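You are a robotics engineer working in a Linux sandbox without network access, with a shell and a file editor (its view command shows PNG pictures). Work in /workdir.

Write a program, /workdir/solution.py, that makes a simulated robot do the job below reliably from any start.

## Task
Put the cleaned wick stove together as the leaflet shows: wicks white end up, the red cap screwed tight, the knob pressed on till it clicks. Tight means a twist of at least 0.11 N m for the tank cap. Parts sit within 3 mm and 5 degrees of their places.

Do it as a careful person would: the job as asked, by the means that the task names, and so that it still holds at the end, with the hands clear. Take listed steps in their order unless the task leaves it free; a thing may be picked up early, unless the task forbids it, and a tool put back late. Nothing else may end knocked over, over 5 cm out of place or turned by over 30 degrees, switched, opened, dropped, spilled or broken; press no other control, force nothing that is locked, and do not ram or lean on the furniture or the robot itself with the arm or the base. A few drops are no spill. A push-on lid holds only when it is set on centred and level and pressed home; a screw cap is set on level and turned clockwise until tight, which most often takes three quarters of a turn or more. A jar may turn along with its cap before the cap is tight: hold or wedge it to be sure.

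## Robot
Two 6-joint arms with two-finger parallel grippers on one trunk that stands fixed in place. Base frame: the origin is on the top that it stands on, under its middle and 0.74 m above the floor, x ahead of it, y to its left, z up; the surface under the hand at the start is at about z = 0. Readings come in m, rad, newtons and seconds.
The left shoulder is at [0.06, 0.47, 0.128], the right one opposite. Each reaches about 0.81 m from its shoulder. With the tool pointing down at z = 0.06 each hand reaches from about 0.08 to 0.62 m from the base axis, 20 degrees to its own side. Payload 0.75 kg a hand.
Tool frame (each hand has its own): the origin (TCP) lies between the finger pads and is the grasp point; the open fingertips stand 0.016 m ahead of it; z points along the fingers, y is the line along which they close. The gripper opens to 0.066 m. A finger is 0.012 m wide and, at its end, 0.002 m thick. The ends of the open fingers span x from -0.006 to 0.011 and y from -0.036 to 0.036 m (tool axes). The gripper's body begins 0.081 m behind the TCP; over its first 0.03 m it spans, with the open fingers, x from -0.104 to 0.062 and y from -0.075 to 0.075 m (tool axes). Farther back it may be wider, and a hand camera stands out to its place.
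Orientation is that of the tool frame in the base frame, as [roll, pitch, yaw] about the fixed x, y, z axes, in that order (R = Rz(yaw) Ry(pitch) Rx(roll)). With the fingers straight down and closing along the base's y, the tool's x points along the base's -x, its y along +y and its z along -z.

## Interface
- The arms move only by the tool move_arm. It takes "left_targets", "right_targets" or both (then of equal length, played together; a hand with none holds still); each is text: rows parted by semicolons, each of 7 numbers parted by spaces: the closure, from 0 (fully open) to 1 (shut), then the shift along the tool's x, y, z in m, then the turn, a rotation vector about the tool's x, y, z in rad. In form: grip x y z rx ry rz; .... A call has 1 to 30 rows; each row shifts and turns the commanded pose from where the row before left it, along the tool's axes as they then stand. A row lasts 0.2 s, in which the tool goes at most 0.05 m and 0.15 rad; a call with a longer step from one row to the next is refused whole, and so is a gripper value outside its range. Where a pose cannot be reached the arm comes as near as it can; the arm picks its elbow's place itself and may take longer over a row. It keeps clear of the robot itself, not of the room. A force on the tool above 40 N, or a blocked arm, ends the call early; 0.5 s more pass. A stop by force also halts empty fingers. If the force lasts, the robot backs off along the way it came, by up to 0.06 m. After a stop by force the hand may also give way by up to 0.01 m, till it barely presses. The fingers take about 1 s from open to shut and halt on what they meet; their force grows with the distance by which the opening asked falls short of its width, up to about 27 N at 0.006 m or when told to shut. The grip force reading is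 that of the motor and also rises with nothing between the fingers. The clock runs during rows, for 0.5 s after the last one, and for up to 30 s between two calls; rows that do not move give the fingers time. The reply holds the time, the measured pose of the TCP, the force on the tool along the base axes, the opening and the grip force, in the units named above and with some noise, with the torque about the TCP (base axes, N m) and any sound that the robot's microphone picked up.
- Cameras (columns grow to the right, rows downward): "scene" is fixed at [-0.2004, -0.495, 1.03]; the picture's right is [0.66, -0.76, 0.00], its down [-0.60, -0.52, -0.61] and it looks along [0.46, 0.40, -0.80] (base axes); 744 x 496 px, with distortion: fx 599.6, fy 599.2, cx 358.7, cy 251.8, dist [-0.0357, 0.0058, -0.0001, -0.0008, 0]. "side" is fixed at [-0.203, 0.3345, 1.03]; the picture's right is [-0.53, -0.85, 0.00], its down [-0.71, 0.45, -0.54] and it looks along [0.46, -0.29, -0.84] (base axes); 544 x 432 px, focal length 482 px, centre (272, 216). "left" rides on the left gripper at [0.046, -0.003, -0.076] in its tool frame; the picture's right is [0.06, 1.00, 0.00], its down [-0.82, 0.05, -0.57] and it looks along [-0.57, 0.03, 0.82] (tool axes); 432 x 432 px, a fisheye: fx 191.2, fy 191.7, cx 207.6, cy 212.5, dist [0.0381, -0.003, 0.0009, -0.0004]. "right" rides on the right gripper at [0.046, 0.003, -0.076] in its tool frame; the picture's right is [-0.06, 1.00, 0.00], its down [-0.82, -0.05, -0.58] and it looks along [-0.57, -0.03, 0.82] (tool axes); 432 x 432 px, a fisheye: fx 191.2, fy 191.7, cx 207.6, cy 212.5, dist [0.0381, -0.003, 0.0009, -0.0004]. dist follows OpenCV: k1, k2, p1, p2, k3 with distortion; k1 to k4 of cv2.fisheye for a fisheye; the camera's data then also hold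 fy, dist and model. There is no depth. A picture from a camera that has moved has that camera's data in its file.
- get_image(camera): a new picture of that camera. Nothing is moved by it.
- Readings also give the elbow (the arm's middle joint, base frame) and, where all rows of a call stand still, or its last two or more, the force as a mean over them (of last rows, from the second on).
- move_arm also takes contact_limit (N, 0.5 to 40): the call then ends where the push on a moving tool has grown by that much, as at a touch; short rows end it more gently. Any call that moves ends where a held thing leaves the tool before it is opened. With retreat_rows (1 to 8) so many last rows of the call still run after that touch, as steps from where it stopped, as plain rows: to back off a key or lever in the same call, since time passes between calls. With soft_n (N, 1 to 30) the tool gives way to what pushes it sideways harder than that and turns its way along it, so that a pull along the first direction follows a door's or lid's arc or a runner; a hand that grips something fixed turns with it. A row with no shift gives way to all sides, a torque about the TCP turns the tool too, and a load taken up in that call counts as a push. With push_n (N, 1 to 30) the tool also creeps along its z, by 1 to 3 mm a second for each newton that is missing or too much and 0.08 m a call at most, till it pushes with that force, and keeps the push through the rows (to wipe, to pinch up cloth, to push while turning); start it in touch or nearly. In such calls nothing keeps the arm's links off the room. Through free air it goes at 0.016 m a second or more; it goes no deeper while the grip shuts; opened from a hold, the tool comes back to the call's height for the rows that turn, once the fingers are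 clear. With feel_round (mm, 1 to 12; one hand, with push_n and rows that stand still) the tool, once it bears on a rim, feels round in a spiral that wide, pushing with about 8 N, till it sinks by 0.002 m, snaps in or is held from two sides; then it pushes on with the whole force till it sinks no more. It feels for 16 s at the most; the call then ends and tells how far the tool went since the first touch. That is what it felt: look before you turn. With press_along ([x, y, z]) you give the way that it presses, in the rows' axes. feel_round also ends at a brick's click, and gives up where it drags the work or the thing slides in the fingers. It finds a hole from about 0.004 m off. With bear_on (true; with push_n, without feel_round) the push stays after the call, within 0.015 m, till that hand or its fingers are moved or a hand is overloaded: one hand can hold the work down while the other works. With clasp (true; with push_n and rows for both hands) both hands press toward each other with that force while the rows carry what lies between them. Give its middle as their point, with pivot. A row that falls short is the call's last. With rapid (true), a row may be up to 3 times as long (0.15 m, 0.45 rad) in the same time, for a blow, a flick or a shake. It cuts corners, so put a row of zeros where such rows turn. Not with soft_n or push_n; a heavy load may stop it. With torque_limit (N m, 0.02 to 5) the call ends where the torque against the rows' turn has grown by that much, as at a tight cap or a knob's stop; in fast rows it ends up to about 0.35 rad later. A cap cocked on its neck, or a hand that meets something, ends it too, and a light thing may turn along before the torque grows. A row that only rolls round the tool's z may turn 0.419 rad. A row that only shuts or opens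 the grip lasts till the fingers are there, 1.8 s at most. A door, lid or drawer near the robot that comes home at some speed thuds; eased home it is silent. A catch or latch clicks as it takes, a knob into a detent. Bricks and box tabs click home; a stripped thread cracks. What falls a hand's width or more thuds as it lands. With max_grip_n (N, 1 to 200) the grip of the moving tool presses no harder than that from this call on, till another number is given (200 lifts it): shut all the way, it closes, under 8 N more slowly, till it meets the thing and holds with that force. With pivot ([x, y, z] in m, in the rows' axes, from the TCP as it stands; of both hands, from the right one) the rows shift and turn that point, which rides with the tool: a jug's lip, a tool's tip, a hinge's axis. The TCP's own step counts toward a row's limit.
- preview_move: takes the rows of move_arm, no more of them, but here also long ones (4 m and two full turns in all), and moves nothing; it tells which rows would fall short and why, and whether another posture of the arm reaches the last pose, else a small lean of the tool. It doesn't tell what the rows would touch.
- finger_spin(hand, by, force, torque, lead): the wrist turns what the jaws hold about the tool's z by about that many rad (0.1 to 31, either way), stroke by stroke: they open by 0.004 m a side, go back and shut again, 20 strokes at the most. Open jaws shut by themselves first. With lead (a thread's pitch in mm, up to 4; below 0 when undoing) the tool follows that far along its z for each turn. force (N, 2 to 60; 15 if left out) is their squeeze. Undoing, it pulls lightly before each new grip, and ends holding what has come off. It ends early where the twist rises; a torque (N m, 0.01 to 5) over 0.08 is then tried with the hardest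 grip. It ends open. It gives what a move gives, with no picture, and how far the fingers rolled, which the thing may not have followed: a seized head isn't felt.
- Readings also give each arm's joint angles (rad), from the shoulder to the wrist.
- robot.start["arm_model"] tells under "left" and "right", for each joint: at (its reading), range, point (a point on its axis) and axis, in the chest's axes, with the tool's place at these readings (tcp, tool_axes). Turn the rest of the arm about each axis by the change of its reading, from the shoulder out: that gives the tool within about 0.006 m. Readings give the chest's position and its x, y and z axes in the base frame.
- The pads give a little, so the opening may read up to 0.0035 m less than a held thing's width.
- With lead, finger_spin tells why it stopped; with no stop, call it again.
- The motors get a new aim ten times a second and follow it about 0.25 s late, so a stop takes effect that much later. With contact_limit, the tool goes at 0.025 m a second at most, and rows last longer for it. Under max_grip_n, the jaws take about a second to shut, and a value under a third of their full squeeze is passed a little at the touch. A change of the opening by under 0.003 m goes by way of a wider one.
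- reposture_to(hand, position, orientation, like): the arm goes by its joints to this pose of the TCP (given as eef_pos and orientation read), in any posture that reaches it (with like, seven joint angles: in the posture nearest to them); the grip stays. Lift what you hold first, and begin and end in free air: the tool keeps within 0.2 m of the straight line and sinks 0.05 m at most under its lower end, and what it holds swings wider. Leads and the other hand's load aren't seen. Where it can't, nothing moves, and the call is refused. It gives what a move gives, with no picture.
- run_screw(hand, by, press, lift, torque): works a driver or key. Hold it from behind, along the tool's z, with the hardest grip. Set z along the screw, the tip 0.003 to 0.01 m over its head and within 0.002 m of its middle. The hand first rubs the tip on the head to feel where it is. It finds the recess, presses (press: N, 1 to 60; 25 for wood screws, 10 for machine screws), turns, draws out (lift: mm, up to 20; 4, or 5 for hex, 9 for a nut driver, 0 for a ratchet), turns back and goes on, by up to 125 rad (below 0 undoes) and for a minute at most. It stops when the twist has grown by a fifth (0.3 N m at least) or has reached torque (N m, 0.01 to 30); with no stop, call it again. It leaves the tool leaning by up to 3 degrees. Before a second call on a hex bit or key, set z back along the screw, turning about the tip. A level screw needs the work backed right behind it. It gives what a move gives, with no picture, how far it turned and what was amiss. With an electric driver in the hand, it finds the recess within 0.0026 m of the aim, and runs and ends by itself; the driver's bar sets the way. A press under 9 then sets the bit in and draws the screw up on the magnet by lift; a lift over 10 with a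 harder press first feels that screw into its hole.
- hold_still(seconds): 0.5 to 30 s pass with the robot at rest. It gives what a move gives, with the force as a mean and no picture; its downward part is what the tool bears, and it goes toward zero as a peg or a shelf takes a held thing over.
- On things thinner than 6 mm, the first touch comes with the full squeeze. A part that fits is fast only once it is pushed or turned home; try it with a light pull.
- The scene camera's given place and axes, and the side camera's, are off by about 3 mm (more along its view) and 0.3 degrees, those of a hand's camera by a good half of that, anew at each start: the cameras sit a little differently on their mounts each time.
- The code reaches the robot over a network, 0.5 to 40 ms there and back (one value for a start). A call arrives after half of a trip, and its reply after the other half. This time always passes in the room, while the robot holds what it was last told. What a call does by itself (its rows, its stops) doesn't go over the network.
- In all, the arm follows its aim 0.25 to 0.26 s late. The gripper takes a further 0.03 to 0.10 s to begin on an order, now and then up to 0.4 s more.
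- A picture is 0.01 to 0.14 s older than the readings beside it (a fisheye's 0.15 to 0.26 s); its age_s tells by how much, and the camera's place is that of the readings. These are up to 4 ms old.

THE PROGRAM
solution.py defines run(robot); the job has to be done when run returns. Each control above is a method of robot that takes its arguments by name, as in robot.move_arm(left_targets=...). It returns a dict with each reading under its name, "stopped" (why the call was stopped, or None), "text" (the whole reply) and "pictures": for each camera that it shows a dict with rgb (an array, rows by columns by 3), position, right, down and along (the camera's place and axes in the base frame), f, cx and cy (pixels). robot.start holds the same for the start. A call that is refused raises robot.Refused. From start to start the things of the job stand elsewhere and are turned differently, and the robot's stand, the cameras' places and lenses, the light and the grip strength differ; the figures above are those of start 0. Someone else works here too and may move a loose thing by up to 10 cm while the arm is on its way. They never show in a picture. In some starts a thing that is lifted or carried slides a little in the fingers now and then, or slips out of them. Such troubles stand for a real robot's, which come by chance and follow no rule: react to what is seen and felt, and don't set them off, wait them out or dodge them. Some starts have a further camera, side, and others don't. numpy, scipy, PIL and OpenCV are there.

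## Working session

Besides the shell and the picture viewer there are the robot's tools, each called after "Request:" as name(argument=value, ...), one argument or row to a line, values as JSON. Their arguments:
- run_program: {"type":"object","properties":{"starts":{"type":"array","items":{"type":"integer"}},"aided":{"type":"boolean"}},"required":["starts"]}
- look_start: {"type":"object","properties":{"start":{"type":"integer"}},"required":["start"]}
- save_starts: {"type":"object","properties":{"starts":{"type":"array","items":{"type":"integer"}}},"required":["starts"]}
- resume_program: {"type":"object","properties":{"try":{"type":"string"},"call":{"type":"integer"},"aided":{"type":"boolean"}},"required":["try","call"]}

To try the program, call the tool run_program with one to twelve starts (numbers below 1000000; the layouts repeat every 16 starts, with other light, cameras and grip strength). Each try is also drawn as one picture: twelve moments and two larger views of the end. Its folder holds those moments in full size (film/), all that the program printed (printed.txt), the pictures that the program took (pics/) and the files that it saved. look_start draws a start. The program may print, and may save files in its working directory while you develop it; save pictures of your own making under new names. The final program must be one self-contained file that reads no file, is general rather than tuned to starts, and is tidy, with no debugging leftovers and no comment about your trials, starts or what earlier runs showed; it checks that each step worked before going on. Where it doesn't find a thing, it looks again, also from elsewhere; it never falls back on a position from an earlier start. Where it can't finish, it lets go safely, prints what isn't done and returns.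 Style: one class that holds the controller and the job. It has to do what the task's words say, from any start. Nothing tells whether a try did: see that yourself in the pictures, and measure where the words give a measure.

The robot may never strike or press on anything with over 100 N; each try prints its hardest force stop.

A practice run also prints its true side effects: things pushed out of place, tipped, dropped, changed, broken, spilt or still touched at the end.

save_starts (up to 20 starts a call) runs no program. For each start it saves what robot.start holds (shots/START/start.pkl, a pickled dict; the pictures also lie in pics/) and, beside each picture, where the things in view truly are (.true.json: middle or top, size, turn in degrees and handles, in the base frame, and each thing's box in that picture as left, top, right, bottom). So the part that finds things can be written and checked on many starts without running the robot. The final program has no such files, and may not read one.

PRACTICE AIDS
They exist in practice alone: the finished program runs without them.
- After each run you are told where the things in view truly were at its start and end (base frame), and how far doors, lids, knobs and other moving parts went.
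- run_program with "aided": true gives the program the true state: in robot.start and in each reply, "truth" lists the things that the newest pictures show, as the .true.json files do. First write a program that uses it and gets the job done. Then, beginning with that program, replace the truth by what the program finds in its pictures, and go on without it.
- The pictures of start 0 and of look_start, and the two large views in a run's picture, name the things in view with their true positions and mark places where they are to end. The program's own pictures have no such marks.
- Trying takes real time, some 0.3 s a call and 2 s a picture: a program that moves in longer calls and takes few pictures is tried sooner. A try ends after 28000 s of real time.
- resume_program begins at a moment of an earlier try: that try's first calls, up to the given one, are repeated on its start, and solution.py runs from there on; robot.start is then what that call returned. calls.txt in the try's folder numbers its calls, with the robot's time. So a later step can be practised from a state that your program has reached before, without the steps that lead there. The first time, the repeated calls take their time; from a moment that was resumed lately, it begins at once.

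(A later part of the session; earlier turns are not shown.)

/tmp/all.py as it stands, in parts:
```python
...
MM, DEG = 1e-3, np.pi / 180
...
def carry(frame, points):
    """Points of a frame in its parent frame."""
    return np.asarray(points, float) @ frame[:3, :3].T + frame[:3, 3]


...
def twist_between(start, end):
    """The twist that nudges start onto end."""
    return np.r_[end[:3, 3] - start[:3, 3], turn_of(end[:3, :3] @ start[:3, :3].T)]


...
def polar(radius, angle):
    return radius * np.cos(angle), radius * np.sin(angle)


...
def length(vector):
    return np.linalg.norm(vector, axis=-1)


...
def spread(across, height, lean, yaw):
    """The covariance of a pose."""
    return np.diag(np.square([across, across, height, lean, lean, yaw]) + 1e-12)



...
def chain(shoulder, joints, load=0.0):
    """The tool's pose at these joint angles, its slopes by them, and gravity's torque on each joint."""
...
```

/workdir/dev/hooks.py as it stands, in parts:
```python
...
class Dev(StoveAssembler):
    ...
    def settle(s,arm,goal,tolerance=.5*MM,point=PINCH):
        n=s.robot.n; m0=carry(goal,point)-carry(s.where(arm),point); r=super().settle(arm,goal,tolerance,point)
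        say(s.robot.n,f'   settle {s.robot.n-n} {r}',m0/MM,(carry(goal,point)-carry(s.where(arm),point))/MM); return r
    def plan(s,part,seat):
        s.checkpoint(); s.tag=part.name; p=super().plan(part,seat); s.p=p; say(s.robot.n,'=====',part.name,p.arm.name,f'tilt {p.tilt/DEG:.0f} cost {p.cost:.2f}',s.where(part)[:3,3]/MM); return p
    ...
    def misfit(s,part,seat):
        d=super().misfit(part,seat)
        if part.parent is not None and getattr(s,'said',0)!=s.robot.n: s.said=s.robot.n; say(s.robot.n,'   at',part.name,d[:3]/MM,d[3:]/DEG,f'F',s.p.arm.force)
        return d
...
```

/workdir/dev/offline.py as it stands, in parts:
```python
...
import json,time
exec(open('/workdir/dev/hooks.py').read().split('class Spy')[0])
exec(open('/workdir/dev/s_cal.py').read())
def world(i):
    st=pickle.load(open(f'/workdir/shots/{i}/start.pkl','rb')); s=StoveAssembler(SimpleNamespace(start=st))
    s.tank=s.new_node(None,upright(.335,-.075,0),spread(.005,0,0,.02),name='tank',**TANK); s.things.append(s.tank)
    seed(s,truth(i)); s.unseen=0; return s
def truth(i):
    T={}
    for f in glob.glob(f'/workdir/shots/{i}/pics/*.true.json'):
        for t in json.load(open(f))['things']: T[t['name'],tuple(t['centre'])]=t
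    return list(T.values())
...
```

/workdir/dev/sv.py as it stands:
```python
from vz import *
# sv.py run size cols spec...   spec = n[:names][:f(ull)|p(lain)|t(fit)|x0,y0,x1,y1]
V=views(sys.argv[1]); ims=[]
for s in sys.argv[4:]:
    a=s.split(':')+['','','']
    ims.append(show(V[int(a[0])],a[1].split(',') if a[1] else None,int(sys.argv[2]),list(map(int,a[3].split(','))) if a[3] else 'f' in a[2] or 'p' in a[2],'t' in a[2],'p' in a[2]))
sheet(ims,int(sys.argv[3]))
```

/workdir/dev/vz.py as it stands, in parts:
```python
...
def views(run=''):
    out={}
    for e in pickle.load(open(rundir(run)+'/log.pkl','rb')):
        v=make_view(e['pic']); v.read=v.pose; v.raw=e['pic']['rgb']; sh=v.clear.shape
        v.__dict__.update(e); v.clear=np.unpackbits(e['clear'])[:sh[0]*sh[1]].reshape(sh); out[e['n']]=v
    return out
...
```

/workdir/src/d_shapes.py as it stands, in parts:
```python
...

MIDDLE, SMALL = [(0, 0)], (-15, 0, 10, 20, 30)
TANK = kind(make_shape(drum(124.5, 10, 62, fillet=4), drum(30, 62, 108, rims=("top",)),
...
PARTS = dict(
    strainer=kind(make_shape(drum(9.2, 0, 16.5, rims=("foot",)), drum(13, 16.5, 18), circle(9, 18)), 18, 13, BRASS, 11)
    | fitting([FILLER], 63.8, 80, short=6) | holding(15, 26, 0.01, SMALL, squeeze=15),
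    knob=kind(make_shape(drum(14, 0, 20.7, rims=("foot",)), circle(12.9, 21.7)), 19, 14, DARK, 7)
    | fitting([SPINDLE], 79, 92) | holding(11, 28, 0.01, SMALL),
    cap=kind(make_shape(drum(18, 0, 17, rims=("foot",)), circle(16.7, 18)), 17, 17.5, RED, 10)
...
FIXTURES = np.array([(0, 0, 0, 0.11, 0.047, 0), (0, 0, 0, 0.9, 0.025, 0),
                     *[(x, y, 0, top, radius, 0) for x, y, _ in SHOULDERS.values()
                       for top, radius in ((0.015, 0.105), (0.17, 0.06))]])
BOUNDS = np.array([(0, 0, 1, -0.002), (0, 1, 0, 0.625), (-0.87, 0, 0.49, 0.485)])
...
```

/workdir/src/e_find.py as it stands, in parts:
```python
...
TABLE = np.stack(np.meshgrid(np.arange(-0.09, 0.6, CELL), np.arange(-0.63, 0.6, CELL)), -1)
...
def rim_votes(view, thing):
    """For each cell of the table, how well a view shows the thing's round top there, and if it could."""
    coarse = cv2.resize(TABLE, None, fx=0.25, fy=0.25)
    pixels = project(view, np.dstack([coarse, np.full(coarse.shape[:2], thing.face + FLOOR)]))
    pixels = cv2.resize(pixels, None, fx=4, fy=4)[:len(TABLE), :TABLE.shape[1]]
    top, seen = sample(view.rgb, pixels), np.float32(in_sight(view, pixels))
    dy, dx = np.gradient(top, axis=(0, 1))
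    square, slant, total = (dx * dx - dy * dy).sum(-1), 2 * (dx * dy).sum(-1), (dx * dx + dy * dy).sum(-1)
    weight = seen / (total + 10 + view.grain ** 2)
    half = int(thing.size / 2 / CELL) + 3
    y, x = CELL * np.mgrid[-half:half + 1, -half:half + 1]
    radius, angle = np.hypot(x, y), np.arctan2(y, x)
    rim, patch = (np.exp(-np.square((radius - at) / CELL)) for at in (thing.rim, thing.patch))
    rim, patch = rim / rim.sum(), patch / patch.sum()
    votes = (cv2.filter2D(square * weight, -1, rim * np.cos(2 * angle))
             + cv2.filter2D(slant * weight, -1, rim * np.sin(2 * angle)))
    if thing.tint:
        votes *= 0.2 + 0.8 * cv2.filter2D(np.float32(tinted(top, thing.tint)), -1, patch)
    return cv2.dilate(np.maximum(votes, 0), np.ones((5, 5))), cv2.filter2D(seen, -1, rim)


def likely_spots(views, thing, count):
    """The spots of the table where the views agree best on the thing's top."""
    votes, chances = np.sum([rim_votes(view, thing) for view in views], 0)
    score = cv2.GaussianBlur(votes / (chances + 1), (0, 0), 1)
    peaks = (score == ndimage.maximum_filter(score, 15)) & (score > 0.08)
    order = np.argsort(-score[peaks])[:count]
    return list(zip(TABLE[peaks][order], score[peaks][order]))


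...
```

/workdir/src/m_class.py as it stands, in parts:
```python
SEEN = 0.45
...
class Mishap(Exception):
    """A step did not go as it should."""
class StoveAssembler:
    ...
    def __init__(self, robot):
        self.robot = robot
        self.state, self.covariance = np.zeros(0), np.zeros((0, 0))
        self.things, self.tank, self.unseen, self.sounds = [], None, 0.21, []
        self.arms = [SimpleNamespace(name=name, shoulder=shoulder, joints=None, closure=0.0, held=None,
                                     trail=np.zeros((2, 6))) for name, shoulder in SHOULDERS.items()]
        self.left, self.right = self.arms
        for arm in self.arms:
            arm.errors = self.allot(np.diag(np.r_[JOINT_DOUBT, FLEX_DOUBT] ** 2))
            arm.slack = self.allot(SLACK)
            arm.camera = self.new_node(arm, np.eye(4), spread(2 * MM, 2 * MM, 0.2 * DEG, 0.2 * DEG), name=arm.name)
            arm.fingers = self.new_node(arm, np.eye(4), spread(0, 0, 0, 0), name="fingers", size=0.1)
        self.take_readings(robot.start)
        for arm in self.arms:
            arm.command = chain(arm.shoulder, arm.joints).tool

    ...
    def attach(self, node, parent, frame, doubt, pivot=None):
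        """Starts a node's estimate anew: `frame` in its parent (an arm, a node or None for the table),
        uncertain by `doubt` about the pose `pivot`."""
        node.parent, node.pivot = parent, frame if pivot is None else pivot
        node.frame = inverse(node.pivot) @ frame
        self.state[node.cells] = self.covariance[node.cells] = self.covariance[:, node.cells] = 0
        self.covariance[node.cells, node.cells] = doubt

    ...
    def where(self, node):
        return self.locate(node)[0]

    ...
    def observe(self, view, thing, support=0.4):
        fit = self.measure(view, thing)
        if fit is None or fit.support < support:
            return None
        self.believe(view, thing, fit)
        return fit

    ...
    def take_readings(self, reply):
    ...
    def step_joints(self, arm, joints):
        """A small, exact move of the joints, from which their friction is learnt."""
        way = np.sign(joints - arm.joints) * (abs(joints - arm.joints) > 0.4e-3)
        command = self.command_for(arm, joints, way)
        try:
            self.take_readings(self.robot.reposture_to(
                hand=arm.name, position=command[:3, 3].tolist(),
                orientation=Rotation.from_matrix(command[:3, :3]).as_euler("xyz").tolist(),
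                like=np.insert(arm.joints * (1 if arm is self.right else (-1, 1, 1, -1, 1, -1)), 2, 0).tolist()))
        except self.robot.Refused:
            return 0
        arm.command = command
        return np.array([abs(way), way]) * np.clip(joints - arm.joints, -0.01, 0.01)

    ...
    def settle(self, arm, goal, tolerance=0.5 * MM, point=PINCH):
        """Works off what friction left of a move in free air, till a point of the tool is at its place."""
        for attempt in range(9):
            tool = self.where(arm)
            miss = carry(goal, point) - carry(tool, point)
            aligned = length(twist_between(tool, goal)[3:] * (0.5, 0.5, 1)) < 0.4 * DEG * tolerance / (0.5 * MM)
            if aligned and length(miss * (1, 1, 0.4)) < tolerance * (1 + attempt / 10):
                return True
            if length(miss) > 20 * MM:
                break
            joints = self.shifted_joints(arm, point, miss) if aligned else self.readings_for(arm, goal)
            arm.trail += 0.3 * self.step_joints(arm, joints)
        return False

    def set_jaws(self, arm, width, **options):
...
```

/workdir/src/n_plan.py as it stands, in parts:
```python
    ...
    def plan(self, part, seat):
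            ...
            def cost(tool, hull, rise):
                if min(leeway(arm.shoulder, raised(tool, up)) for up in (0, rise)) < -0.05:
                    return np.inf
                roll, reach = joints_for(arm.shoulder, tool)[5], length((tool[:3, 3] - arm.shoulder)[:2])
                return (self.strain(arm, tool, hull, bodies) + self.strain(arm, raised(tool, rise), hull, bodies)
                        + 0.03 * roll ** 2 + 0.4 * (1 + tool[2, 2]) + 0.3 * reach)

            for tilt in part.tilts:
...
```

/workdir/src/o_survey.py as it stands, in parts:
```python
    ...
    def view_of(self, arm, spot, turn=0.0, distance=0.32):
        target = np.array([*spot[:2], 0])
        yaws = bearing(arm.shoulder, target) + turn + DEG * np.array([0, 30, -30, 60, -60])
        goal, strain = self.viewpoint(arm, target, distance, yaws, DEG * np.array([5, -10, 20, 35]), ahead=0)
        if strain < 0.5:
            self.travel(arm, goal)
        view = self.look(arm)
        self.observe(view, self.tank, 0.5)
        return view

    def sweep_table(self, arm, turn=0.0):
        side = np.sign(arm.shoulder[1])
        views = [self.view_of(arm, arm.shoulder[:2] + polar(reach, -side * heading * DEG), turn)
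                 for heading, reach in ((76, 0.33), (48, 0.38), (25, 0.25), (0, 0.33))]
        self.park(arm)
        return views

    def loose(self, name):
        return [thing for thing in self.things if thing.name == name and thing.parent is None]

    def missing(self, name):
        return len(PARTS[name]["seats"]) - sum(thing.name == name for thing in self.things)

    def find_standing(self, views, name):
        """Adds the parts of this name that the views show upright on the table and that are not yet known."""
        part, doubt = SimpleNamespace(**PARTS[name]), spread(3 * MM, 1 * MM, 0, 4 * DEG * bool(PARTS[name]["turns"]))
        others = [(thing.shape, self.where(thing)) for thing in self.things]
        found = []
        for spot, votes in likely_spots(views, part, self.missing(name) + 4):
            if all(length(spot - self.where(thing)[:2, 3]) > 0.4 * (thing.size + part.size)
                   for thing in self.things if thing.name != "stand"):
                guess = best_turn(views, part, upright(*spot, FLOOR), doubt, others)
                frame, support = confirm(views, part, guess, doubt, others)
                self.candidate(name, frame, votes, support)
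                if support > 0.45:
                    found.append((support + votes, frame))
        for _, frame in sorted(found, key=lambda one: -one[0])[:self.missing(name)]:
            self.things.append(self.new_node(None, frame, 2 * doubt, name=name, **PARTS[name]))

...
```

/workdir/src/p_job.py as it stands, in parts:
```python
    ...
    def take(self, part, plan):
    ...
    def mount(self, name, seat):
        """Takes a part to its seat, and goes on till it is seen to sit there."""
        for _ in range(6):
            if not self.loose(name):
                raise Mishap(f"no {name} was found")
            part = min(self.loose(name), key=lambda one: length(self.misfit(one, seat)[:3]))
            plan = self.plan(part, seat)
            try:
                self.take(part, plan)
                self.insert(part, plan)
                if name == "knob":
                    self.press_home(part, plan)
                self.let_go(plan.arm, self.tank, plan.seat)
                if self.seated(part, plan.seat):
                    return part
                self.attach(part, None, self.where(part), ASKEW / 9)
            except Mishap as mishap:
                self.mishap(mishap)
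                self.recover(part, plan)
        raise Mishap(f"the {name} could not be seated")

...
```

Request:
run_program(
  starts=[1,2],
  aided=true,
)

```text
start 1: the program ran to its end; ended at 329 s after 255 calls; force stops 0; side effects: none; picture: runs/014_start1/film.png
truly, at the start (base frame, m): fuel strainer middle [0.222, 0.455, 0.009], turned 112.0 degrees; burner ring middle [0.236, -0.471, 0.024], turned -88.0 degrees; stove wick middle [0.263, 0.367, 0.038], turned -90.0 degrees; stove wick middle [0.263, 0.332, 0.038], turned -90.0 degrees; stove wick middle [0.263, 0.297, 0.038], turned -90.0 degrees; stove wick middle [0.263, 0.262, 0.038], turned -90.0 degrees; stove wick middle [0.263, 0.227, 0.038], turned -90.0 degrees; stove wick middle [0.263, 0.192, 0.038], turned -90.0 degrees; stove wick middle [0.263, 0.157, 0.038], turned -90.0 degrees; stove wick middle [0.263, 0.122, 0.038], turned -90.0 degrees; inner sleeve middle [0.134, -0.161, 0.035], turned 99.0 degrees; middle sleeve middle [0.424, -0.488, 0.047], turned -88.0 degrees; outer sleeve middle [0.408, -0.332, 0.054], turned -88.0 degrees; flame spreader middle [0.188, -0.308, 0.018], turned -88.0 degrees; pot stand middle [0.413, 0.245, 0.02], turned -90.0 degrees; tank cap middle [0.222, 0.247, 0.013], turned -18.0 degrees
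truly, at the end (base frame, m): fuel strainer middle [0.222, 0.455, 0.009], turned 112.0 degrees; burner ring middle [0.236, -0.471, 0.024], turned -88.0 degrees; stove wick middle [0.263, 0.367, 0.038], turned -90.0 degrees; stove wick middle [0.263, 0.332, 0.038], turned -90.0 degrees; stove wick middle [0.263, 0.297, 0.038], turned -90.0 degrees; stove wick middle [0.263, 0.262, 0.038], turned -90.0 degrees; stove wick middle [0.263, 0.227, 0.038], turned -90.0 degrees; stove wick middle [0.263, 0.192, 0.038], turned -90.0 degrees; stove wick middle [0.263, 0.157, 0.038], turned -90.0 degrees; stove wick middle [0.263, 0.122, 0.038], turned -90.0 degrees; inner sleeve middle [0.134, -0.161, 0.035], turned 99.0 degrees; middle sleeve middle [0.424, -0.488, 0.047], turned -88.0 degrees; outer sleeve middle [0.408, -0.332, 0.054], turned -88.0 degrees; flame spreader middle [0.188, -0.308, 0.018], turned -88.0 degrees; pot stand middle [0.413, 0.245, 0.02], turned -90.0 degrees; tank cap middle [0.222, 0.247, 0.013], turned -18.0 degrees
Not done: the strainer could not be seated.

start 2: the program ran to its end; ended at 779 s after 612 calls; force stops 0; side effects: none; picture: runs/014_start2/film.png
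truly, at the start (base frame, m): fuel strainer middle [0.226, 0.37, 0.013], turned -164.0 degrees; burner ring middle [0.24, -0.475, 0.024], turned -87.0 degrees; stove wick middle [0.263, 0.368, 0.038], turned -90.0 degrees; stove wick middle [0.263, 0.333, 0.038], turned -90.0 degrees; stove wick middle [0.263, 0.298, 0.038], turned -90.0 degrees; stove wick middle [0.263, 0.263, 0.038], turned -90.0 degrees; stove wick middle [0.263, 0.228, 0.038], turned -90.0 degrees; stove wick middle [0.263, 0.193, 0.038], turned -90.0 degrees; stove wick middle [0.263, 0.158, 0.038], turned -90.0 degrees; stove wick middle [0.263, 0.123, 0.038], turned -90.0 degrees; inner sleeve middle [0.278, -0.309, 0.039], turned -87.0 degrees; middle sleeve middle [0.427, -0.487, 0.047], turned -87.0 degrees; outer sleeve middle [0.408, -0.331, 0.054], turned -87.0 degrees; flame spreader middle [0.12, -0.149, 0.014], turned 70.0 degrees; pot stand middle [0.413, 0.245, 0.02], turned -90.0 degrees; tank cap middle [0.21, 0.245, 0.013], turned -90.0 degrees
truly, at the end (base frame, m): fuel strainer middle [0.238, -0.113, 0.073], turned 136.0 degrees; burner ring middle [0.335, -0.076, 0.128], turned -45.0 degrees; stove wick middle [0.29, -0.058, 0.114], turned -120.0 degrees; stove wick middle [0.262, 0.335, 0.038], turned -90.0 degrees; stove wick middle [0.353, -0.031, 0.114], turned -105.0 degrees; stove wick middle [0.291, -0.094, 0.114], turned -111.0 degrees; stove wick middle [0.379, -0.057, 0.114], turned -90.0 degrees; stove wick middle [0.316, -0.12, 0.114], turned -75.0 degrees; stove wick middle [0.379, -0.094, 0.114], turned -76.0 degrees; stove wick middle [0.353, -0.12, 0.114], turned -75.0 degrees; inner sleeve middle [0.278, -0.309, 0.039], turned -87.0 degrees; middle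 sleeve middle [0.428, -0.487, 0.047], turned -87.0 degrees; outer sleeve middle [0.408, -0.331, 0.054], turned -87.0 degrees; flame spreader middle [0.12, -0.149, 0.014], turned 70.0 degrees; pot stand middle [0.411, 0.247, 0.02], turned -90.0 degrees; tank cap middle [0.238, -0.114, 0.08], turned -135.0 degrees
Not done: no wick was found.
```

```bash
cd /workdir; grep -hE "cand|SEATED|MISHAP|>>|REFUSED|turning" runs/014_start*/say.txt | cut -c1-200
```

```text
   cand stand [404.5 249.4 1.3] 0 v=0.56 s=0.66 t=12
   cand stand [59.9 468.0 1.9] 33 v=0.35 s=0.31 t=13
   cand stand [227.4 -485.1 2.0] 33 v=0.21 s=0.34 t=15
   cand stand [64.4 -458.5 2.0] 84 v=0.17 s=0.34 t=16
   cand stand [437.9 -346.8 2.1] 36 v=0.16 s=0.14 t=19
   cand ring [402.8 250.5 2.2] 14 v=0.52 s=0.35 t=21
   cand ring [245.2 -467.4 3.7] 2 v=0.46 s=0.67 t=22
   cand ring [407.3 -327.9 0.5] 33 v=0.36 s=0.22 t=22
   cand ring [259.3 134.3 1.6] 11 v=0.27 s=0.24 t=23
   cand ring [65.1 -271.6 2.0] -4 v=0.27 s=0.18 t=24
   cand outer [416.8 -327.9 2.6] -0 v=0.62 s=0.64 t=25
   cand outer [389.4 316.1 1.2] -0 v=0.19 s=0.26 t=25
   cand middle [433.0 -483.7 2.5] -0 v=0.44 s=0.67 t=27
   cand middle [63.6 456.9 2.4] 0 v=0.19 s=0.42 t=27
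   cand middle [330.6 172.9 2.0] 0 v=0.19 s=0.30 t=27
   cand middle [543.5 -111.4 1.6] 0 v=0.19 s=0.35 t=27
   cand spreader [194.4 -305.3 1.4] -0 v=0.54 s=0.67 t=29
   cand spreader [204.5 448.3 1.3] -0 v=0.10 s=0.24 t=29
   cand spreader [593.7 -216.8 2.0] 0 v=0.09 s=0.27 t=29
   cand spreader [137.6 -152.4 2.0] -0 v=0.09 s=0.25 t=29
   cand spreader [288.5 128.2 1.8] 0 v=0.09 s=0.19 t=29
   cand inner [141.3 -158.7 2.2] 0 v=0.71 s=0.81 t=30
   cand inner [550.7 -200.3 2.0] -0 v=0.32 s=0.40 t=30
   cand inner [232.5 333.4 1.7] -0 v=0.28 s=0.46 t=30
   cand cap [223.8 250.8 2.1] -0 v=0.60 s=0.73 t=32
   cand cap [214.7 170.0 2.3] 0 v=0.11 s=0.25 t=32
   cand cap [567.3 -2.0 2.1] -0 v=0.08 s=0.26 t=32
   cand cap [570.1 -107.3 1.9] 0 v=0.08 s=0.28 t=32
   cand knob [212.7 168.5 2.0] 0 v=0.59 s=0.78 t=33
   cand knob [224.0 455.9 1.7] -0 v=0.32 s=0.42 t=34
   cand knob [564.5 -201.3 1.8] 0 v=0.29 s=0.49 t=34
   cand knob [241.6 447.6 1.8] 0 v=0.21 s=0.36 t=34
   cand knob [-5.2 3.9 1.8] 0 v=0.21 s=0.26 t=34
   cand strainer [222.0 457.6 1.8] 0 v=0.30 s=0.52 t=35
   cand wick [266.8 127.7 2.1] 0 v=0.76 s=0.80 t=36
   cand wick [266.3 161.7 2.1] -0 v=0.74 s=0.80 t=37
   cand wick [265.5 197.1 2.1] 0 v=0.74 s=0.78 t=37
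   cand wick [265.1 232.6 2.2] 0 v=0.70 s=0.75 t=37
   cand wick [264.8 267.4 2.1] -0 v=0.61 s=0.70 t=37
   cand wick [264.3 301.5 1.9] 0 v=0.56 s=0.62 t=37
   cand wick [566.2 -5.0 1.9] 0 v=0.39 s=0.50 t=37
   cand wick [263.6 371.1 1.7] -0 v=0.36 s=0.70 t=37
   cand wick [601.9 -31.6 2.2] -0 v=0.34 s=0.36 t=37
   cand wick [601.8 43.8 2.2] -0 v=0.32 s=0.38 t=37
   cand wick [600.6 69.0 2.0] -0 v=0.31 s=0.48 t=37
   cand wick [556.3 108.1 1.9] -0 v=0.30 s=0.43 t=37
53   >> move_arm None left hand out of reach, approached as far as the arm can: row 1 (row 1: the arm would meet the robot's body; short by 0.013 m and 0.0 rad)
56   >> reposture_to stopped (left hand): the arm was blocked (hand on the robot's body); the commanded pose is now the measured one 
57   >> reposture_to stopped (left hand): the arm was blocked (hand on the robot's body); the commanded pose is now the measured one 
58   >> reposture_to stopped (left hand): the arm was blocked (hand on the robot's body); the commanded pose is now the measured one 
59 REFUSED reposture_to it found no way there; nothing moved
60 REFUSED reposture_to it found no way there; nothing moved
61 REFUSED reposture_to it found no way there; nothing moved
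62 REFUSED reposture_to it found no way there; nothing moved
63 REFUSED reposture_to it found no way there; nothing moved
64   >> move_arm None left hand out of reach, approached as far as the arm can: row 1 (row 1: the arm would meet the robot's body; short by 0.01 m and 0.0 rad)
65 REFUSED reposture_to it found no way there; nothing moved
68 REFUSED reposture_to it found no way there; nothing moved
69 REFUSED reposture_to it found no way there; nothing moved
70 REFUSED reposture_to it found no way there; nothing moved
71 REFUSED reposture_to it found no way there; nothing moved
72 REFUSED reposture_to it found no way there; nothing moved
73 REFUSED reposture_to it found no way there; nothing moved
74 REFUSED reposture_to it found no way there; nothing moved
75 REFUSED reposture_to it found no way there; nothing moved
76 REFUSED reposture_to it found no way there; nothing moved
78 MISHAP the fingers missed the strainer
   cand strainer [222.2 458.7 1.7] -0 v=0.61 s=0.79 t=40
   cand strainer [273.0 184.5 2.0] 0 v=0.22 s=0.00 t=40
   cand strainer [433.5 -409.5 2.0] 0 v=0.19 s=0.00 t=40
91   >> move_arm None left hand out of reach, approached as far as the arm can: row 9 (row 9: the arm would meet the robot's body; short by 0.01 m and 0.017 rad)
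95   >> move_arm None left hand out of reach, approached as far as the arm can: row 1 (row 1: the arm would meet the robot's body; short by 0.021 m and 0.017 rad)
97 REFUSED reposture_to it found no way there; nothing moved
98 REFUSED reposture_to it found no way there; nothing moved
99 REFUSED reposture_to it found no way there; nothing moved
100 REFUSED reposture_to it found no way there; nothing moved
101 REFUSED reposture_to it found no way there; nothing moved
102 REFUSED reposture_to it found no way there; nothing moved
103 REFUSED reposture_to it found no way there; nothing moved
104 REFUSED reposture_to it found no way there; nothing moved
105 REFUSED reposture_to it found no way there; nothing moved
106   >> move_arm None left hand out of reach, approached as far as the arm can: row 1 (row 1: the arm would meet the robot's body; short by 0.014 m and 0.017 rad)
107 REFUSED reposture_to it found no way there; nothing moved
111 MISHAP the fingers missed the strainer
   cand strainer [222.2 458.9 1.8] 0 v=0.61 s=0.81 t=43
   cand strainer [274.5 184.5 2.0] 0 v=0.19 s=0.00 t=43
124   >> move_arm None left hand out of reach, approached as far as the arm can: row 9 (row 9: the arm would meet the robot's body; short by 0.011 m and 0.017 rad)
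128   >> move_arm None left hand out of reach, approached as far as the arm can: row 1 (row 1: the arm would meet the robot's body; short by 0.018 m and 0.017 rad)
130 REFUSED reposture_to it found no way there; nothing moved
131 REFUSED reposture_to it found no way there; nothing moved
132 REFUSED reposture_to it found no way there; nothing moved
133 REFUSED reposture_to it found no way there; nothing moved
134 REFUSED reposture_to it found no way there; nothing moved
135 REFUSED reposture_to it found no way there; nothing moved
136 REFUSED reposture_to it found no way there; nothing moved
137 REFUSED reposture_to it found no way there; nothing moved
138 REFUSED reposture_to it found no way there; nothing moved
139   >> move_arm None left hand out of reach, approached as far as the arm can: row 1 (row 1: the arm would meet the robot's body; short by 0.014 m and 0.017 rad)
144 MISHAP the fingers missed the strainer
   cand strainer [222.2 458.8 1.8] -0 v=0.60 s=0.80 t=46
   cand strainer [273.0 184.5 2.0] 0 v=0.19 s=0.00 t=46
157   >> move_arm None left hand out of reach, approached as far as the arm can: row 9 (row 9: the arm would meet the robot's body; short by 0.011 m and 0.017 rad)
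161   >> move_arm None left hand out of reach, approached as far as the arm can: row 1 (row 1: the arm would meet the robot's body; short by 0.02 m and 0.017 rad)
163 REFUSED reposture_to it found no way there; nothing moved
164 REFUSED reposture_to it found no way there; nothing moved
165 REFUSED reposture_to it found no way there; nothing moved
166 REFUSED reposture_to it found no way there; nothing moved
167 REFUSED reposture_to it found no way there; nothing moved
168 REFUSED reposture_to it found no way there; nothing moved
169 REFUSED reposture_to it found no way there; nothing moved
170 REFUSED reposture_to it found no way there; nothing moved
171 REFUSED reposture_to it found no way there; nothing moved
172   >> move_arm None left hand out of reach, approached as far as the arm can: row 1 (row 1: the arm would meet the robot's body; short by 0.016 m and 0.017 rad)
173 REFUSED reposture_to it found no way there; nothing moved
177 MISHAP the fingers missed the strainer
   cand strainer [222.2 458.9 1.8] 0 v=0.61 s=0.80 t=49
   cand strainer [266.6 184.3 1.9] 0 v=0.19 s=0.26 t=49
190   >> move_arm None left hand out of reach, approached as far as the arm can: row 9 (row 9: the arm would meet the robot's body; short by 0.009 m and 0.017 rad)
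194   >> move_arm None left hand out of reach, approached as far as the arm can: row 1 (row 1: the arm would meet the robot's body; short by 0.02 m and 0.017 rad)
196 REFUSED reposture_to it found no way there; nothing moved
197 REFUSED reposture_to it found no way there; nothing moved
198 REFUSED reposture_to it found no way there; nothing moved
199 REFUSED reposture_to it found no way there; nothing moved
200 REFUSED reposture_to it found no way there; nothing moved
201 REFUSED reposture_to it found no way there; nothing moved
202 REFUSED reposture_to it found no way there; nothing moved
203 REFUSED reposture_to it found no way there; nothing moved
204 REFUSED reposture_to it found no way there; nothing moved
205   >> move_arm None left hand out of reach, approached as far as the arm can: row 1 (row 1: the arm would meet the robot's body; short by 0.015 m and 0.017 rad)
206 REFUSED reposture_to it found no way there; nothing moved
210 MISHAP the fingers missed the strainer
   cand strainer [222.1 459.0 1.7] 0 v=0.60 s=0.81 t=52
223   >> move_arm None left hand out of reach, approached as far as the arm can: row 9 (row 9: the arm would meet the robot's body; short by 0.012 m and 0.017 rad)
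227   >> move_arm None left hand out of reach, approached as far as the arm can: row 1 (row 1: the arm would meet the robot's body; short by 0.022 m and 0.017 rad)
229 REFUSED reposture_to it found no way there; nothing moved
230 REFUSED reposture_to it found no way there; nothing moved
231 REFUSED reposture_to it found no way there; nothing moved
232 REFUSED reposture_to it found no way there; nothing moved
233 REFUSED reposture_to it found no way there; nothing moved
234 REFUSED reposture_to it found no way there; nothing moved
235 REFUSED reposture_to it found no way there; nothing moved
236 REFUSED reposture_to it found no way there; nothing moved
237 REFUSED reposture_to it found no way there; nothing moved
238   >> move_arm None left hand out of reach, approached as far as the arm can: row 1 (row 1: the arm would meet the robot's body; short by 0.016 m and 0.017 rad)
243 MISHAP the fingers missed the strainer
   cand strainer [222.1 459.2 1.8] 0 v=0.60 s=0.79 t=54
   cand strainer [273.0 184.5 2.0] 0 v=0.19 s=0.00 t=54
   cand stand [407.2 242.8 4.5] 120 v=0.53 s=0.66 t=17
   cand stand [65.0 466.1 1.9] 35 v=0.35 s=0.29 t=18
   cand stand [222.2 -494.6 2.4] 12 v=0.17 s=0.31 t=20
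   cand stand [28.6 -259.8 1.5] 51 v=0.17 s=0.17 t=21
   cand stand [58.6 -463.7 1.9] 76 v=0.16 s=0.24 t=23
   cand ring [405.0 244.4 3.7] 13 v=0.51 s=0.32 t=25
   cand ring [240.8 -475.7 4.0] 3 v=0.38 s=0.58 t=25
   cand ring [403.8 -335.5 0.2] 26 v=0.37 s=0.24 t=26
   cand ring [261.3 127.8 2.0] 1 v=0.27 s=0.20 t=27
   cand ring [259.9 158.2 2.0] 40 v=0.25 s=0.22 t=28
   cand outer [411.2 -334.5 2.1] -0 v=0.60 s=0.57 t=29
   cand outer [392.9 307.9 1.3] -0 v=0.20 s=0.25 t=30
   cand outer [-90.7 -141.7 2.4] -0 v=0.20 s=0.16 t=30
   cand middle [429.5 -488.4 2.2] 0 v=0.43 s=0.59 t=31
   cand middle [330.5 168.6 1.7] 0 v=0.19 s=0.28 t=31
   cand spreader [124.2 -149.3 1.4] -0 v=0.68 s=0.70 t=33
   cand spreader [215.7 362.3 1.9] 0 v=0.10 s=0.25 t=33
   cand spreader [287.2 123.1 1.8] 0 v=0.10 s=0.21 t=33
   cand spreader [247.1 366.4 2.2] -0 v=0.09 s=0.33 t=33
   cand inner [280.4 -310.8 3.5] 0 v=0.57 s=0.64 t=35
   cand inner [-0.4 -13.8 2.0] -0 v=0.23 s=0.36 t=35
   cand cap [213.0 243.5 2.0] 0 v=0.51 s=0.73 t=36
   cand cap [212.4 163.6 2.2] -0 v=0.10 s=0.24 t=36
   cand knob [213.0 163.0 2.0] 0 v=0.57 s=0.77 t=38
   cand knob [592.5 -195.1 1.5] -0 v=0.36 s=0.35 t=38
   cand knob [587.0 108.0 1.2] -0 v=0.31 s=0.29 t=38
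   cand knob [591.0 7.1 1.9] -0 v=0.27 s=0.35 t=38
   cand strainer [229.6 369.0 2.0] -0 v=0.29 s=0.54 t=39
   cand strainer [263.8 246.2 2.1] -0 v=0.25 s=0.32 t=39
   cand strainer [268.1 207.1 2.1] 0 v=0.24 s=0.32 t=39
   cand wick [265.3 121.4 2.2] -0 v=0.77 s=0.72 t=41
   cand wick [267.4 191.1 2.3] 0 v=0.77 s=0.75 t=41
   cand wick [266.8 156.3 2.2] 0 v=0.77 s=0.77 t=41
   cand wick [267.2 226.5 2.2] 0 v=0.70 s=0.75 t=41
   cand wick [267.2 263.1 2.4] -0 v=0.64 s=0.61 t=41
   cand wick [267.3 298.1 2.2] 0 v=0.56 s=0.51 t=41
   cand wick [584.3 121.7 2.0] -0 v=0.36 s=0.35 t=41
   cand wick [269.4 369.6 2.6] -0 v=0.34 s=0.57 t=41
   cand wick [589.3 88.0 2.0] 0 v=0.30 s=0.52 t=41
   cand wick [578.3 0.6 2.0] -0 v=0.27 s=0.42 t=41
   cand wick [241.5 -34.5 2.0] 0 v=0.26 s=0.00 t=41
   cand wick [596.3 -3.7 2.0] -0 v=0.25 s=0.45 t=41
84 SEATED strainer [-0.2 -0.3 -0.9] [0.5 -0.1 0.0]
114   >> move_arm None heard: snap
124 SEATED knob [1.0 1.3 0.5] [-1.0 3.0 0.0]
167 SEATED cap [-0.1 -0.0 0.1] [0.6 0.2 -0.0]
257   >> move_arm stopped in row 11 (right hand): the torque grew by the amount asked; the commanded pose is now the measured one 
259    turning -55 0.15
260    turning -59 0.22
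261    turning -63 0.25
262    turning -67 0.20
263    turning -71 0.44
264   >> move_arm None right hand out of reach, approached as far as the arm can: row 1 (row 1: the arm can't take that pose from this posture; short by 0.0 m and 0.052 rad)
310 SEATED ring [0.4 -0.1 0.8] [0.3 0.3 0.2]
351 SEATED wick [-0.1 -0.2 -0.1] [0.0 -0.1 0.0]
354 MISHAP the wick is not where it was
   cand wick [270.0 -160.5 2.0] 0 v=0.33 s=0.00 t=60
   cand wick [205.5 -273.0 2.0] 0 v=0.29 s=0.00 t=60
   cand wick [220.5 -252.0 2.0] 0 v=0.29 s=0.00 t=60
   cand wick [595.8 111.9 1.8] -0 v=0.24 s=0.27 t=60
408 SEATED wick [-0.5 -0.1 -0.1] [0.0 -0.0 -0.0]
448 SEATED wick [-0.2 -0.3 0.0] [0.1 -0.1 0.0]
490 SEATED wick [0.2 -0.1 0.1] [0.1 0.0 -0.0]
534 SEATED wick [-0.2 -0.5 -0.0] [0.1 0.1 0.0]
572 SEATED wick [-0.3 -0.4 -0.0] [0.1 0.1 0.0]
611 SEATED wick [0.2 -0.1 -0.0] [0.1 -0.0 -0.0]
```

```bash
cd /workdir && grep -m1 "=====" runs/014_start1/say.txt; grep -m2 -E "^5[0-3] travel" runs/014_start1/say.txt; N=$(grep "look left" runs/014_start1/say.txt | sed -n '4,8p;10p' | awk '{printf "%s::p ",$1}'); cd dev; python3 sv.py 014_start1 520 3 $N
```

```text
48 ===== strainer left tilt 20 cost 0.40 [222.0 457.6 1.8]
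```

View /workdir/v/a.png

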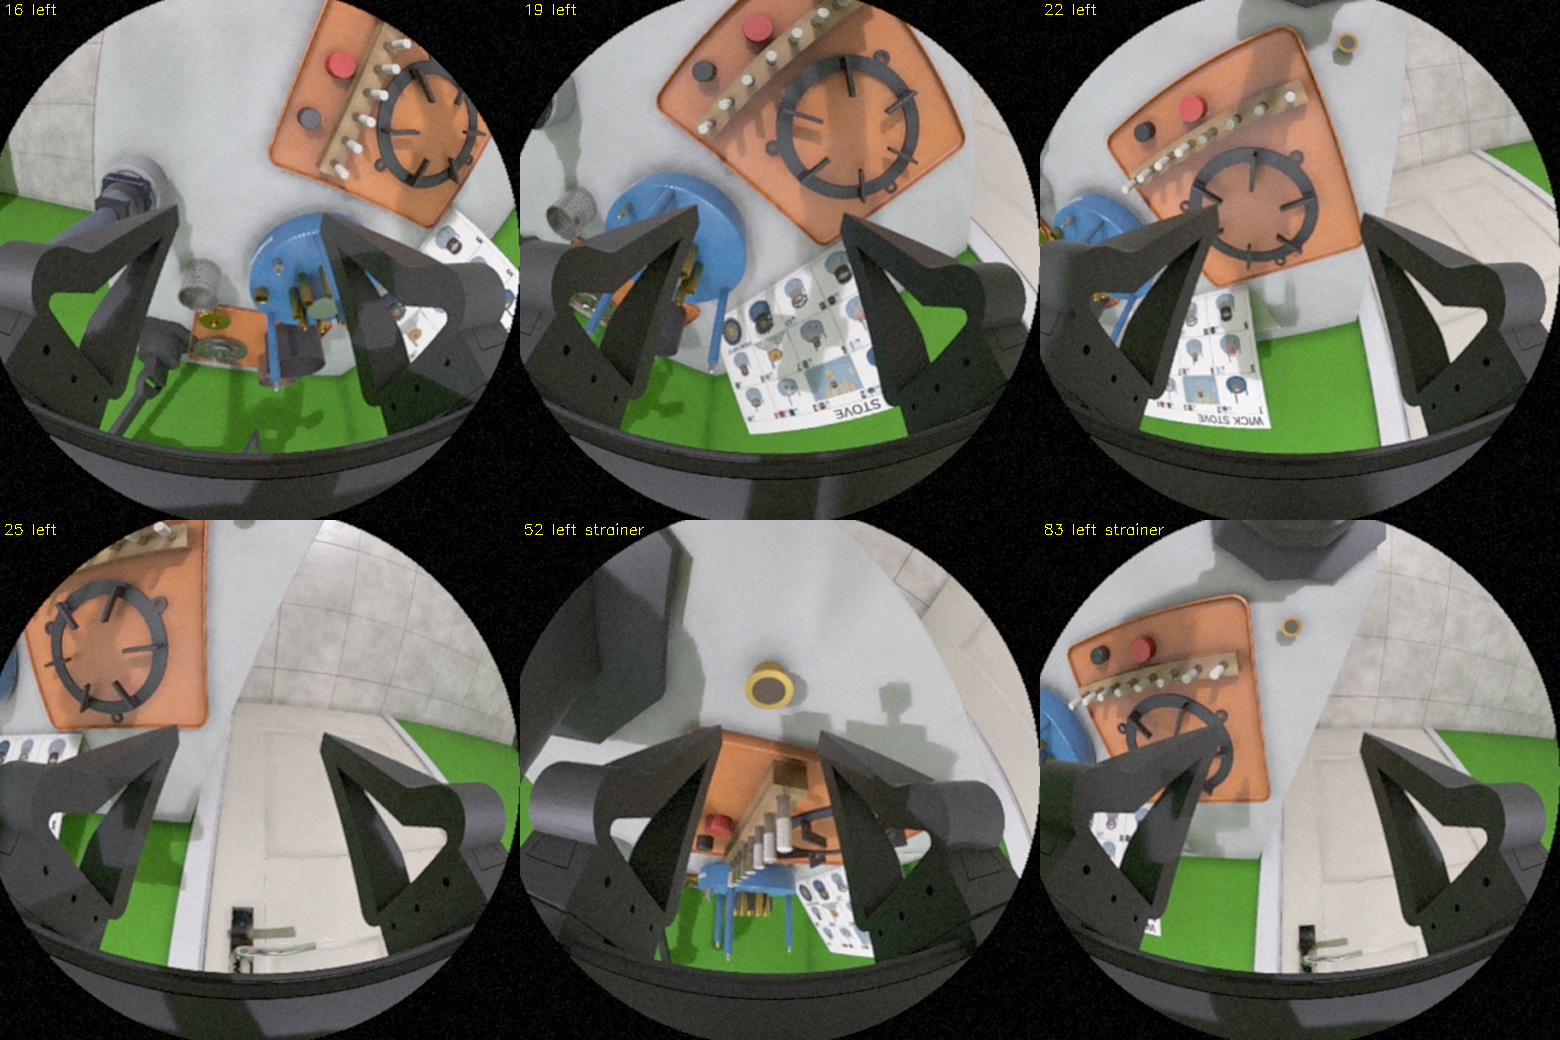

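```bash
cd /workdir && python3 - <<'E'
def sub(p,*pairs):
    s=open(p).read()
    for a,b in zip(pairs[::2],pairs[1::2]):
        assert a in s,(p,a); s=s.replace(a,b)
    open(p,'w').write(s)
open('dev/ed.py','w').write('''def sub(p,*pairs):
    p='/workdir/'+p; s=open(p).read()
    for a,b in zip(pairs[::2],pairs[1::2]):
        assert a in s,(p,a); s=s.replace(a,b)
    open(p,'w').write(s)
def cut(p,a,b,new):
    p='/workdir/'+p; s=open(p).read(); i=s.index(a); j=s.index(b,i) if b else len(s); open(p,'w').write(s[:i]+new+s[j:])
''')
sub('src/d_shapes.py',"((0.015, 0.105), (0.17, 0.06))","((0.015, 0.115), (0.085, 0.095), (0.17, 0.08))","(-15, 0, 10, 20, 30)","(-22, -10, 0, 10, 20, 30)")
sub('src/e_find.py','''    return cv2.dilate(np.maximum(votes, 0), np.ones((5, 5))), cv2.filter2D(seen, -1, rim)
''','''    (ux, vx), (uy, vy) = np.moveaxis(np.gradient(pixels, axis=(0, 1)), -1, 1)
    detail = np.minimum(abs(ux * vy - uy * vx), 1)
    return cv2.dilate(np.maximum(votes, 0), np.ones((5, 5))) * detail, cv2.filter2D(seen, -1, rim) * detail
''',"votes / (chances + 1)","votes / (chances + 0.6)","& (score > 0.08)\n","& (score > 0.07)\n    peaks &= (TABLE @ BOUNDS[1:, :2].T + BOUNDS[1:, 3] > 0.4 * thing.size).all(-1)\n",
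"    votes, chances = np.sum([rim_votes(view, thing) for view in views], 0)","    votes, chances = sum(np.array(rim_votes(view, thing)) for view in views)")
sub('src/o_survey.py','''        views = [self.view_of(arm, arm.shoulder[:2] + polar(reach, -side * heading * DEG), turn)
                 for heading, reach in ((76, 0.33), (48, 0.38), (25, 0.25), (0, 0.33))]
''','''        views = [self.view_of(arm, (x, side * y), turn)
                 for x, y in ((0.12, 0.13), (0.2, 0.3), (0.33, 0.22), (0.38, 0.42), (0.25, 0.42))]
''',"np.array([5, -10, 20, 35])","np.array([-8, 5, 20, 35])",
'''            if all(length(spot - self.where(thing)[:2, 3]) > 0.4 * (thing.size + part.size)
                   for thing in self.things if thing.name != "stand"):
''','''            if sum(merit > votes + 0.75 for merit, _ in found) >= self.missing(name):
                break
            if all(length(spot - at) > 0.8 * (radius + part.size / 2) for at, radius in taken):
''','''        found = []
''','''        found, taken = [], [(row[:2], row[4]) for row in FIXTURES]
        taken += [(self.where(thing)[:2, 3], thing.size / 2) for thing in self.things if thing.name != "stand"]
''',"if support > 0.45:\n                    found","if support > SEEN and support + votes > 0.8:\n                    found")
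sub('src/m_class.py','''        """A small, exact move of the joints, from which their friction is learnt."""''','''        """A small, exact move of the joints. Gives what it shows of their friction; None if it failed."""''',
"            self.take_readings(self.robot.reposture_to(","            reply = self.take_readings(self.robot.reposture_to(",
'''            return 0
        arm.command = command
        return np.array''','''            return None
        arm.command = chain(arm.shoulder, arm.joints).tool if reply["stopped"] else command
        return None if reply["stopped"] else np.array''',
'''                return True
            if length(miss) > 20 * MM:
                break
''','''                return
            if length(miss) > 20 * MM:
                break
''','''            arm.trail += 0.3 * self.step_joints(arm, joints)
        return False
''','''            lesson = self.step_joints(arm, joints)
            if lesson is None:
                break
            arm.trail = np.clip(arm.trail + 0.3 * lesson, -0.006, 0.006)
        if length(carry(goal, point) - carry(self.where(arm), point)) > 4 * MM:
            raise Mishap(f"the {arm.name} hand does not get to its place")
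''',"self.things, self.tank, self.unseen, self.sounds = [], None, 0.21, []","self.things, self.tank, self.unseen, self.sounds, self.failed = [], None, 0.21, [], []")
sub('src/n_plan.py',"+ 0.3 * reach)","+ 0.3 * reach\n                        + sum(0.3 * np.exp(-3 * length(twist_between(tool, old))) for old in self.failed))")
sub('src/p_job.py','''            try:
                self.take(part, plan)''','''            self.failed.append(self.where(part) @ plan.hold)
            try:
                self.take(part, plan)''','''        for _ in range(6):
            if not self.loose''','''        self.failed = []
        for _ in range(6):
            if not self.loose''')
sub('dev/hooks.py',"f'   settle {s.robot.n-n} {r}'","f'   settle {s.robot.n-n} .'")
E
cd dev; cat > tfind.py <<'E'
from offline import *
for r in sys.argv[1:]:
    V=views(r); L=list(V.values()); T={}
    for v in L[:16]:
        for t in (v.truth['things'] if isinstance(v.truth,dict) else v.truth or []): T[t['name'],tuple(t['centre'])]=t
    s=world(0); s.things=s.things[:1]; C={}
    s.candidate=lambda n,F,v,su:C.setdefault(n,[]).append(f'{v*100:.0f}/{su*100:.0f}')
    W=[v for v in L if v.tag=='']; t0=time.time()
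    for n in sorted(PARTS,key=lambda n:-PARTS[n]['size']): s.find_standing(W,n)
    print(r,len(W),f'{time.time()-t0:.0f}s',' | '.join(n+' '+' '.join(c) for n,c in C.items()),'MISSING',[n for n in PARTS if s.missing(n)])
E
python3 tfind.py 014_start1 014_start2
cat > tplan.py <<'E'
from offline import *
for i in map(int,sys.argv[1:]):
    s=world(i); o=[]
    for name,K in PARTS.items():
        for S in sorted(K['seats'],key=lambda S:-length((s.where(s.tank)@S)[:3,3]-s.left.shoulder)):
            if not s.loose(name): o.append('?'); continue
            t=min(s.loose(name),key=lambda one:length(s.misfit(one,S)[:3])); p=s.plan(t,S)
            if p.cost==np.inf: o.append(name+' NONE'); continue
            o.append(f'{name[:2]}{p.arm.name[0].upper()}{p.tilt/DEG:.0f}:{p.cost:.1f}'); s.attach(t,s.tank,p.seat,spread(0,0,0,0))
    print(i,*o)
E
python3 tplan.py 0 1 2 3 4 5 6 7 > /tmp/a.txt & python3 tplan.py 8 9 10 11 12 13 14 15 >/tmp/b.txt; wait; cat /tmp/a.txt /tmp/b.txt
```

```text
014_start1 14 22s stand 58/66 | ring 58/68 52/35 | outer 75/64 | middle 57/66 | spreader 61/67 | inner 75/69 | cap 64/73 | knob 67/78 | strainer 46/52 23/36 | wick 76/80 74/80 73/78 71/74 68/70 66/62 52/70 49/13 48/66 MISSING []
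014_start2 14 20s stand 55/66 | ring 53/58 49/32 43/23 | outer 74/58 | middle 58/58 | spreader 71/68 | inner 70/64 | cap 63/73 | knob 66/77 | strainer 45/53 30/36 | wick 78/75 78/74 78/77 74/75 71/61 67/59 51/57 45/50 24/10 22/22 MISSING []
0 stR0:0.3 knL0:0.3 caL20:0.3 riR0:0.2 wiL35:0.5 wiL35:0.5 wiL30:0.4 wiL25:0.4 wiL25:0.4 wiL20:0.3 wiL20:0.3 wiL20:0.3 inR0:0.2 spR0:0.2 miR0:0.3 ouR0:0.3 stL25:0.5
1 stL-22:0.4 knL-10:0.6 caL20:0.4 riR0:0.2 wiL35:0.5 wiL35:0.5 wiL30:0.4 wiL25:0.4 wiL25:0.4 wiL20:0.3 wiL20:0.3 wiL20:0.3 inR0:0.2 spR0:0.2 miR0:0.3 ouR0:0.2 stL25:0.5
2 stL20:0.3 knL0:0.3 caL20:0.3 riR0:0.2 wiL35:0.5 wiL35:0.5 wiL30:0.4 wiL25:0.4 wiL25:0.4 wiL20:0.3 wiL20:0.3 wiL20:0.3 inR0:0.2 spR0:0.2 miR0:0.3 ouR0:0.2 stL25:0.5
3 stL20:0.3 knL0:0.3 caL20:0.3 riR0:0.2 wiL35:0.5 wiL35:0.5 wiL30:0.4 wiL25:0.4 wiL25:0.4 wiL20:0.3 wiL20:0.3 wiL20:0.3 inR0:0.2 spR0:0.2 miR0:0.3 ouR0:0.2 stL25:0.5
4 stL20:0.3 knL0:0.3 caL20:0.3 riR0:0.2 wiL35:0.5 wiL35:0.5 wiL30:0.4 wiL25:0.4 wiL25:0.4 wiL20:0.3 wiL20:0.3 wiL20:0.3 inR0:0.3 spR0:0.2 miR0:0.3 ouR0:0.3 stL25:0.5
5 stL20:0.3 knL0:0.3 caL20:0.3 riR0:0.2 wiL35:0.5 wiL35:0.5 wiL30:0.4 wiL25:0.4 wiL25:0.4 wiL20:0.3 wiL20:0.3 wiL20:0.3 inR0:0.3 spR0:0.2 miR0:0.3 ouR0:0.3 stL25:0.5
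6 stL20:0.3 knL0:0.3 caL20:0.3 riR0:0.2 wiL35:0.5 wiL35:0.5 wiL30:0.4 wiL25:0.4 wiL25:0.3 wiL20:0.3 wiL20:0.3 wiL20:0.3 inR0:0.3 spR0:0.2 miR0:0.2 ouR0:0.2 stL25:0.5
7 stL20:0.4 knL0:0.3 caL20:0.3 riR0:0.2 wiL35:0.5 wiL35:0.5 wiL30:0.5 wiL25:0.4 wiL25:0.3 wiL20:0.3 wiL20:0.3 wiL20:0.3 inR0:0.2 spR0:0.3 miR0:0.3 ouR0:0.3 stL25:0.5
8 stL20:0.3 knL0:0.3 caL20:0.3 riR0:0.2 wiL35:0.5 wiL35:0.5 wiL30:0.4 wiL25:0.4 wiL25:0.4 wiL20:0.3 wiL20:0.3 wiL20:0.3 inR0:0.2 spR0:0.2 miR0:0.2 ouR0:0.2 stL25:0.5
9 stL20:0.3 knL0:0.3 caL20:0.3 riR0:0.2 wiL35:0.5 wiL35:0.5 wiL30:0.4 wiL25:0.4 wiL25:0.3 wiL20:0.3 wiL20:0.3 wiL20:0.3 inR0:0.3 spR0:0.2 miR0:0.3 ouR0:0.3 stL25:0.5
10 stL20:0.3 knL-22:0.4 caL20:0.4 riR0:0.2 wiL35:0.5 wiL35:0.5 wiL30:0.4 wiL25:0.4 wiL25:0.4 wiL20:0.3 wiL20:0.3 wiL20:0.3 inR0:0.2 spR0:0.2 miR0:0.3 ouR0:0.3 stL25:0.5
11 stL20:0.4 knL0:0.3 caL20:0.3 riR0:0.2 wiL35:0.5 wiL35:0.5 wiL30:0.4 wiL25:0.4 wiL25:0.4 wiL20:0.3 wiL20:0.3 wiL20:0.3 inR0:0.2 spR0:0.2 miR0:0.3 ouR0:0.3 stL25:0.5
12 stL-22:0.4 knL0:0.3 caL20:0.3 riR0:0.2 wiL35:0.5 wiL35:0.5 wiL30:0.4 wiL25:0.4 wiL25:0.4 wiL20:0.3 wiL20:0.3 wiL20:0.3 inR0:0.2 spR0:0.2 miR0:0.3 ouR0:0.2 stL25:0.5
13 stL-22:0.4 knL0:0.3 caL20:0.3 riR0:0.2 wiL35:0.5 wiL35:0.5 wiL30:0.4 wiL25:0.4 wiL25:0.4 wiL20:0.3 wiL20:0.3 wiL20:0.3 inR0:0.3 spR0:0.2 miR0:0.3 ouR0:0.2 stL25:0.5
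14 stL-22:0.4 knL0:0.3 caL20:0.3 riR0:0.2 wiL35:0.5 wiL35:0.5 wiL30:0.4 wiL25:0.4 wiL25:0.4 wiL20:0.3 wiL20:0.3 wiL20:0.3 inR0:0.2 spR0:0.2 miR0:0.3 ouR0:0.3 stL25:0.5
15 stL20:0.3 knL0:0.3 caL20:0.3 riR0:0.2 wiL35:0.5 wiL35:0.5 wiL30:0.4 wiL25:0.4 wiL25:0.4 wiL20:0.3 wiL20:0.3 wiL20:0.3 inR0:0.2 spR0:0.2 miR0:0.3 ouR0:0.3 stL25:0.5
```

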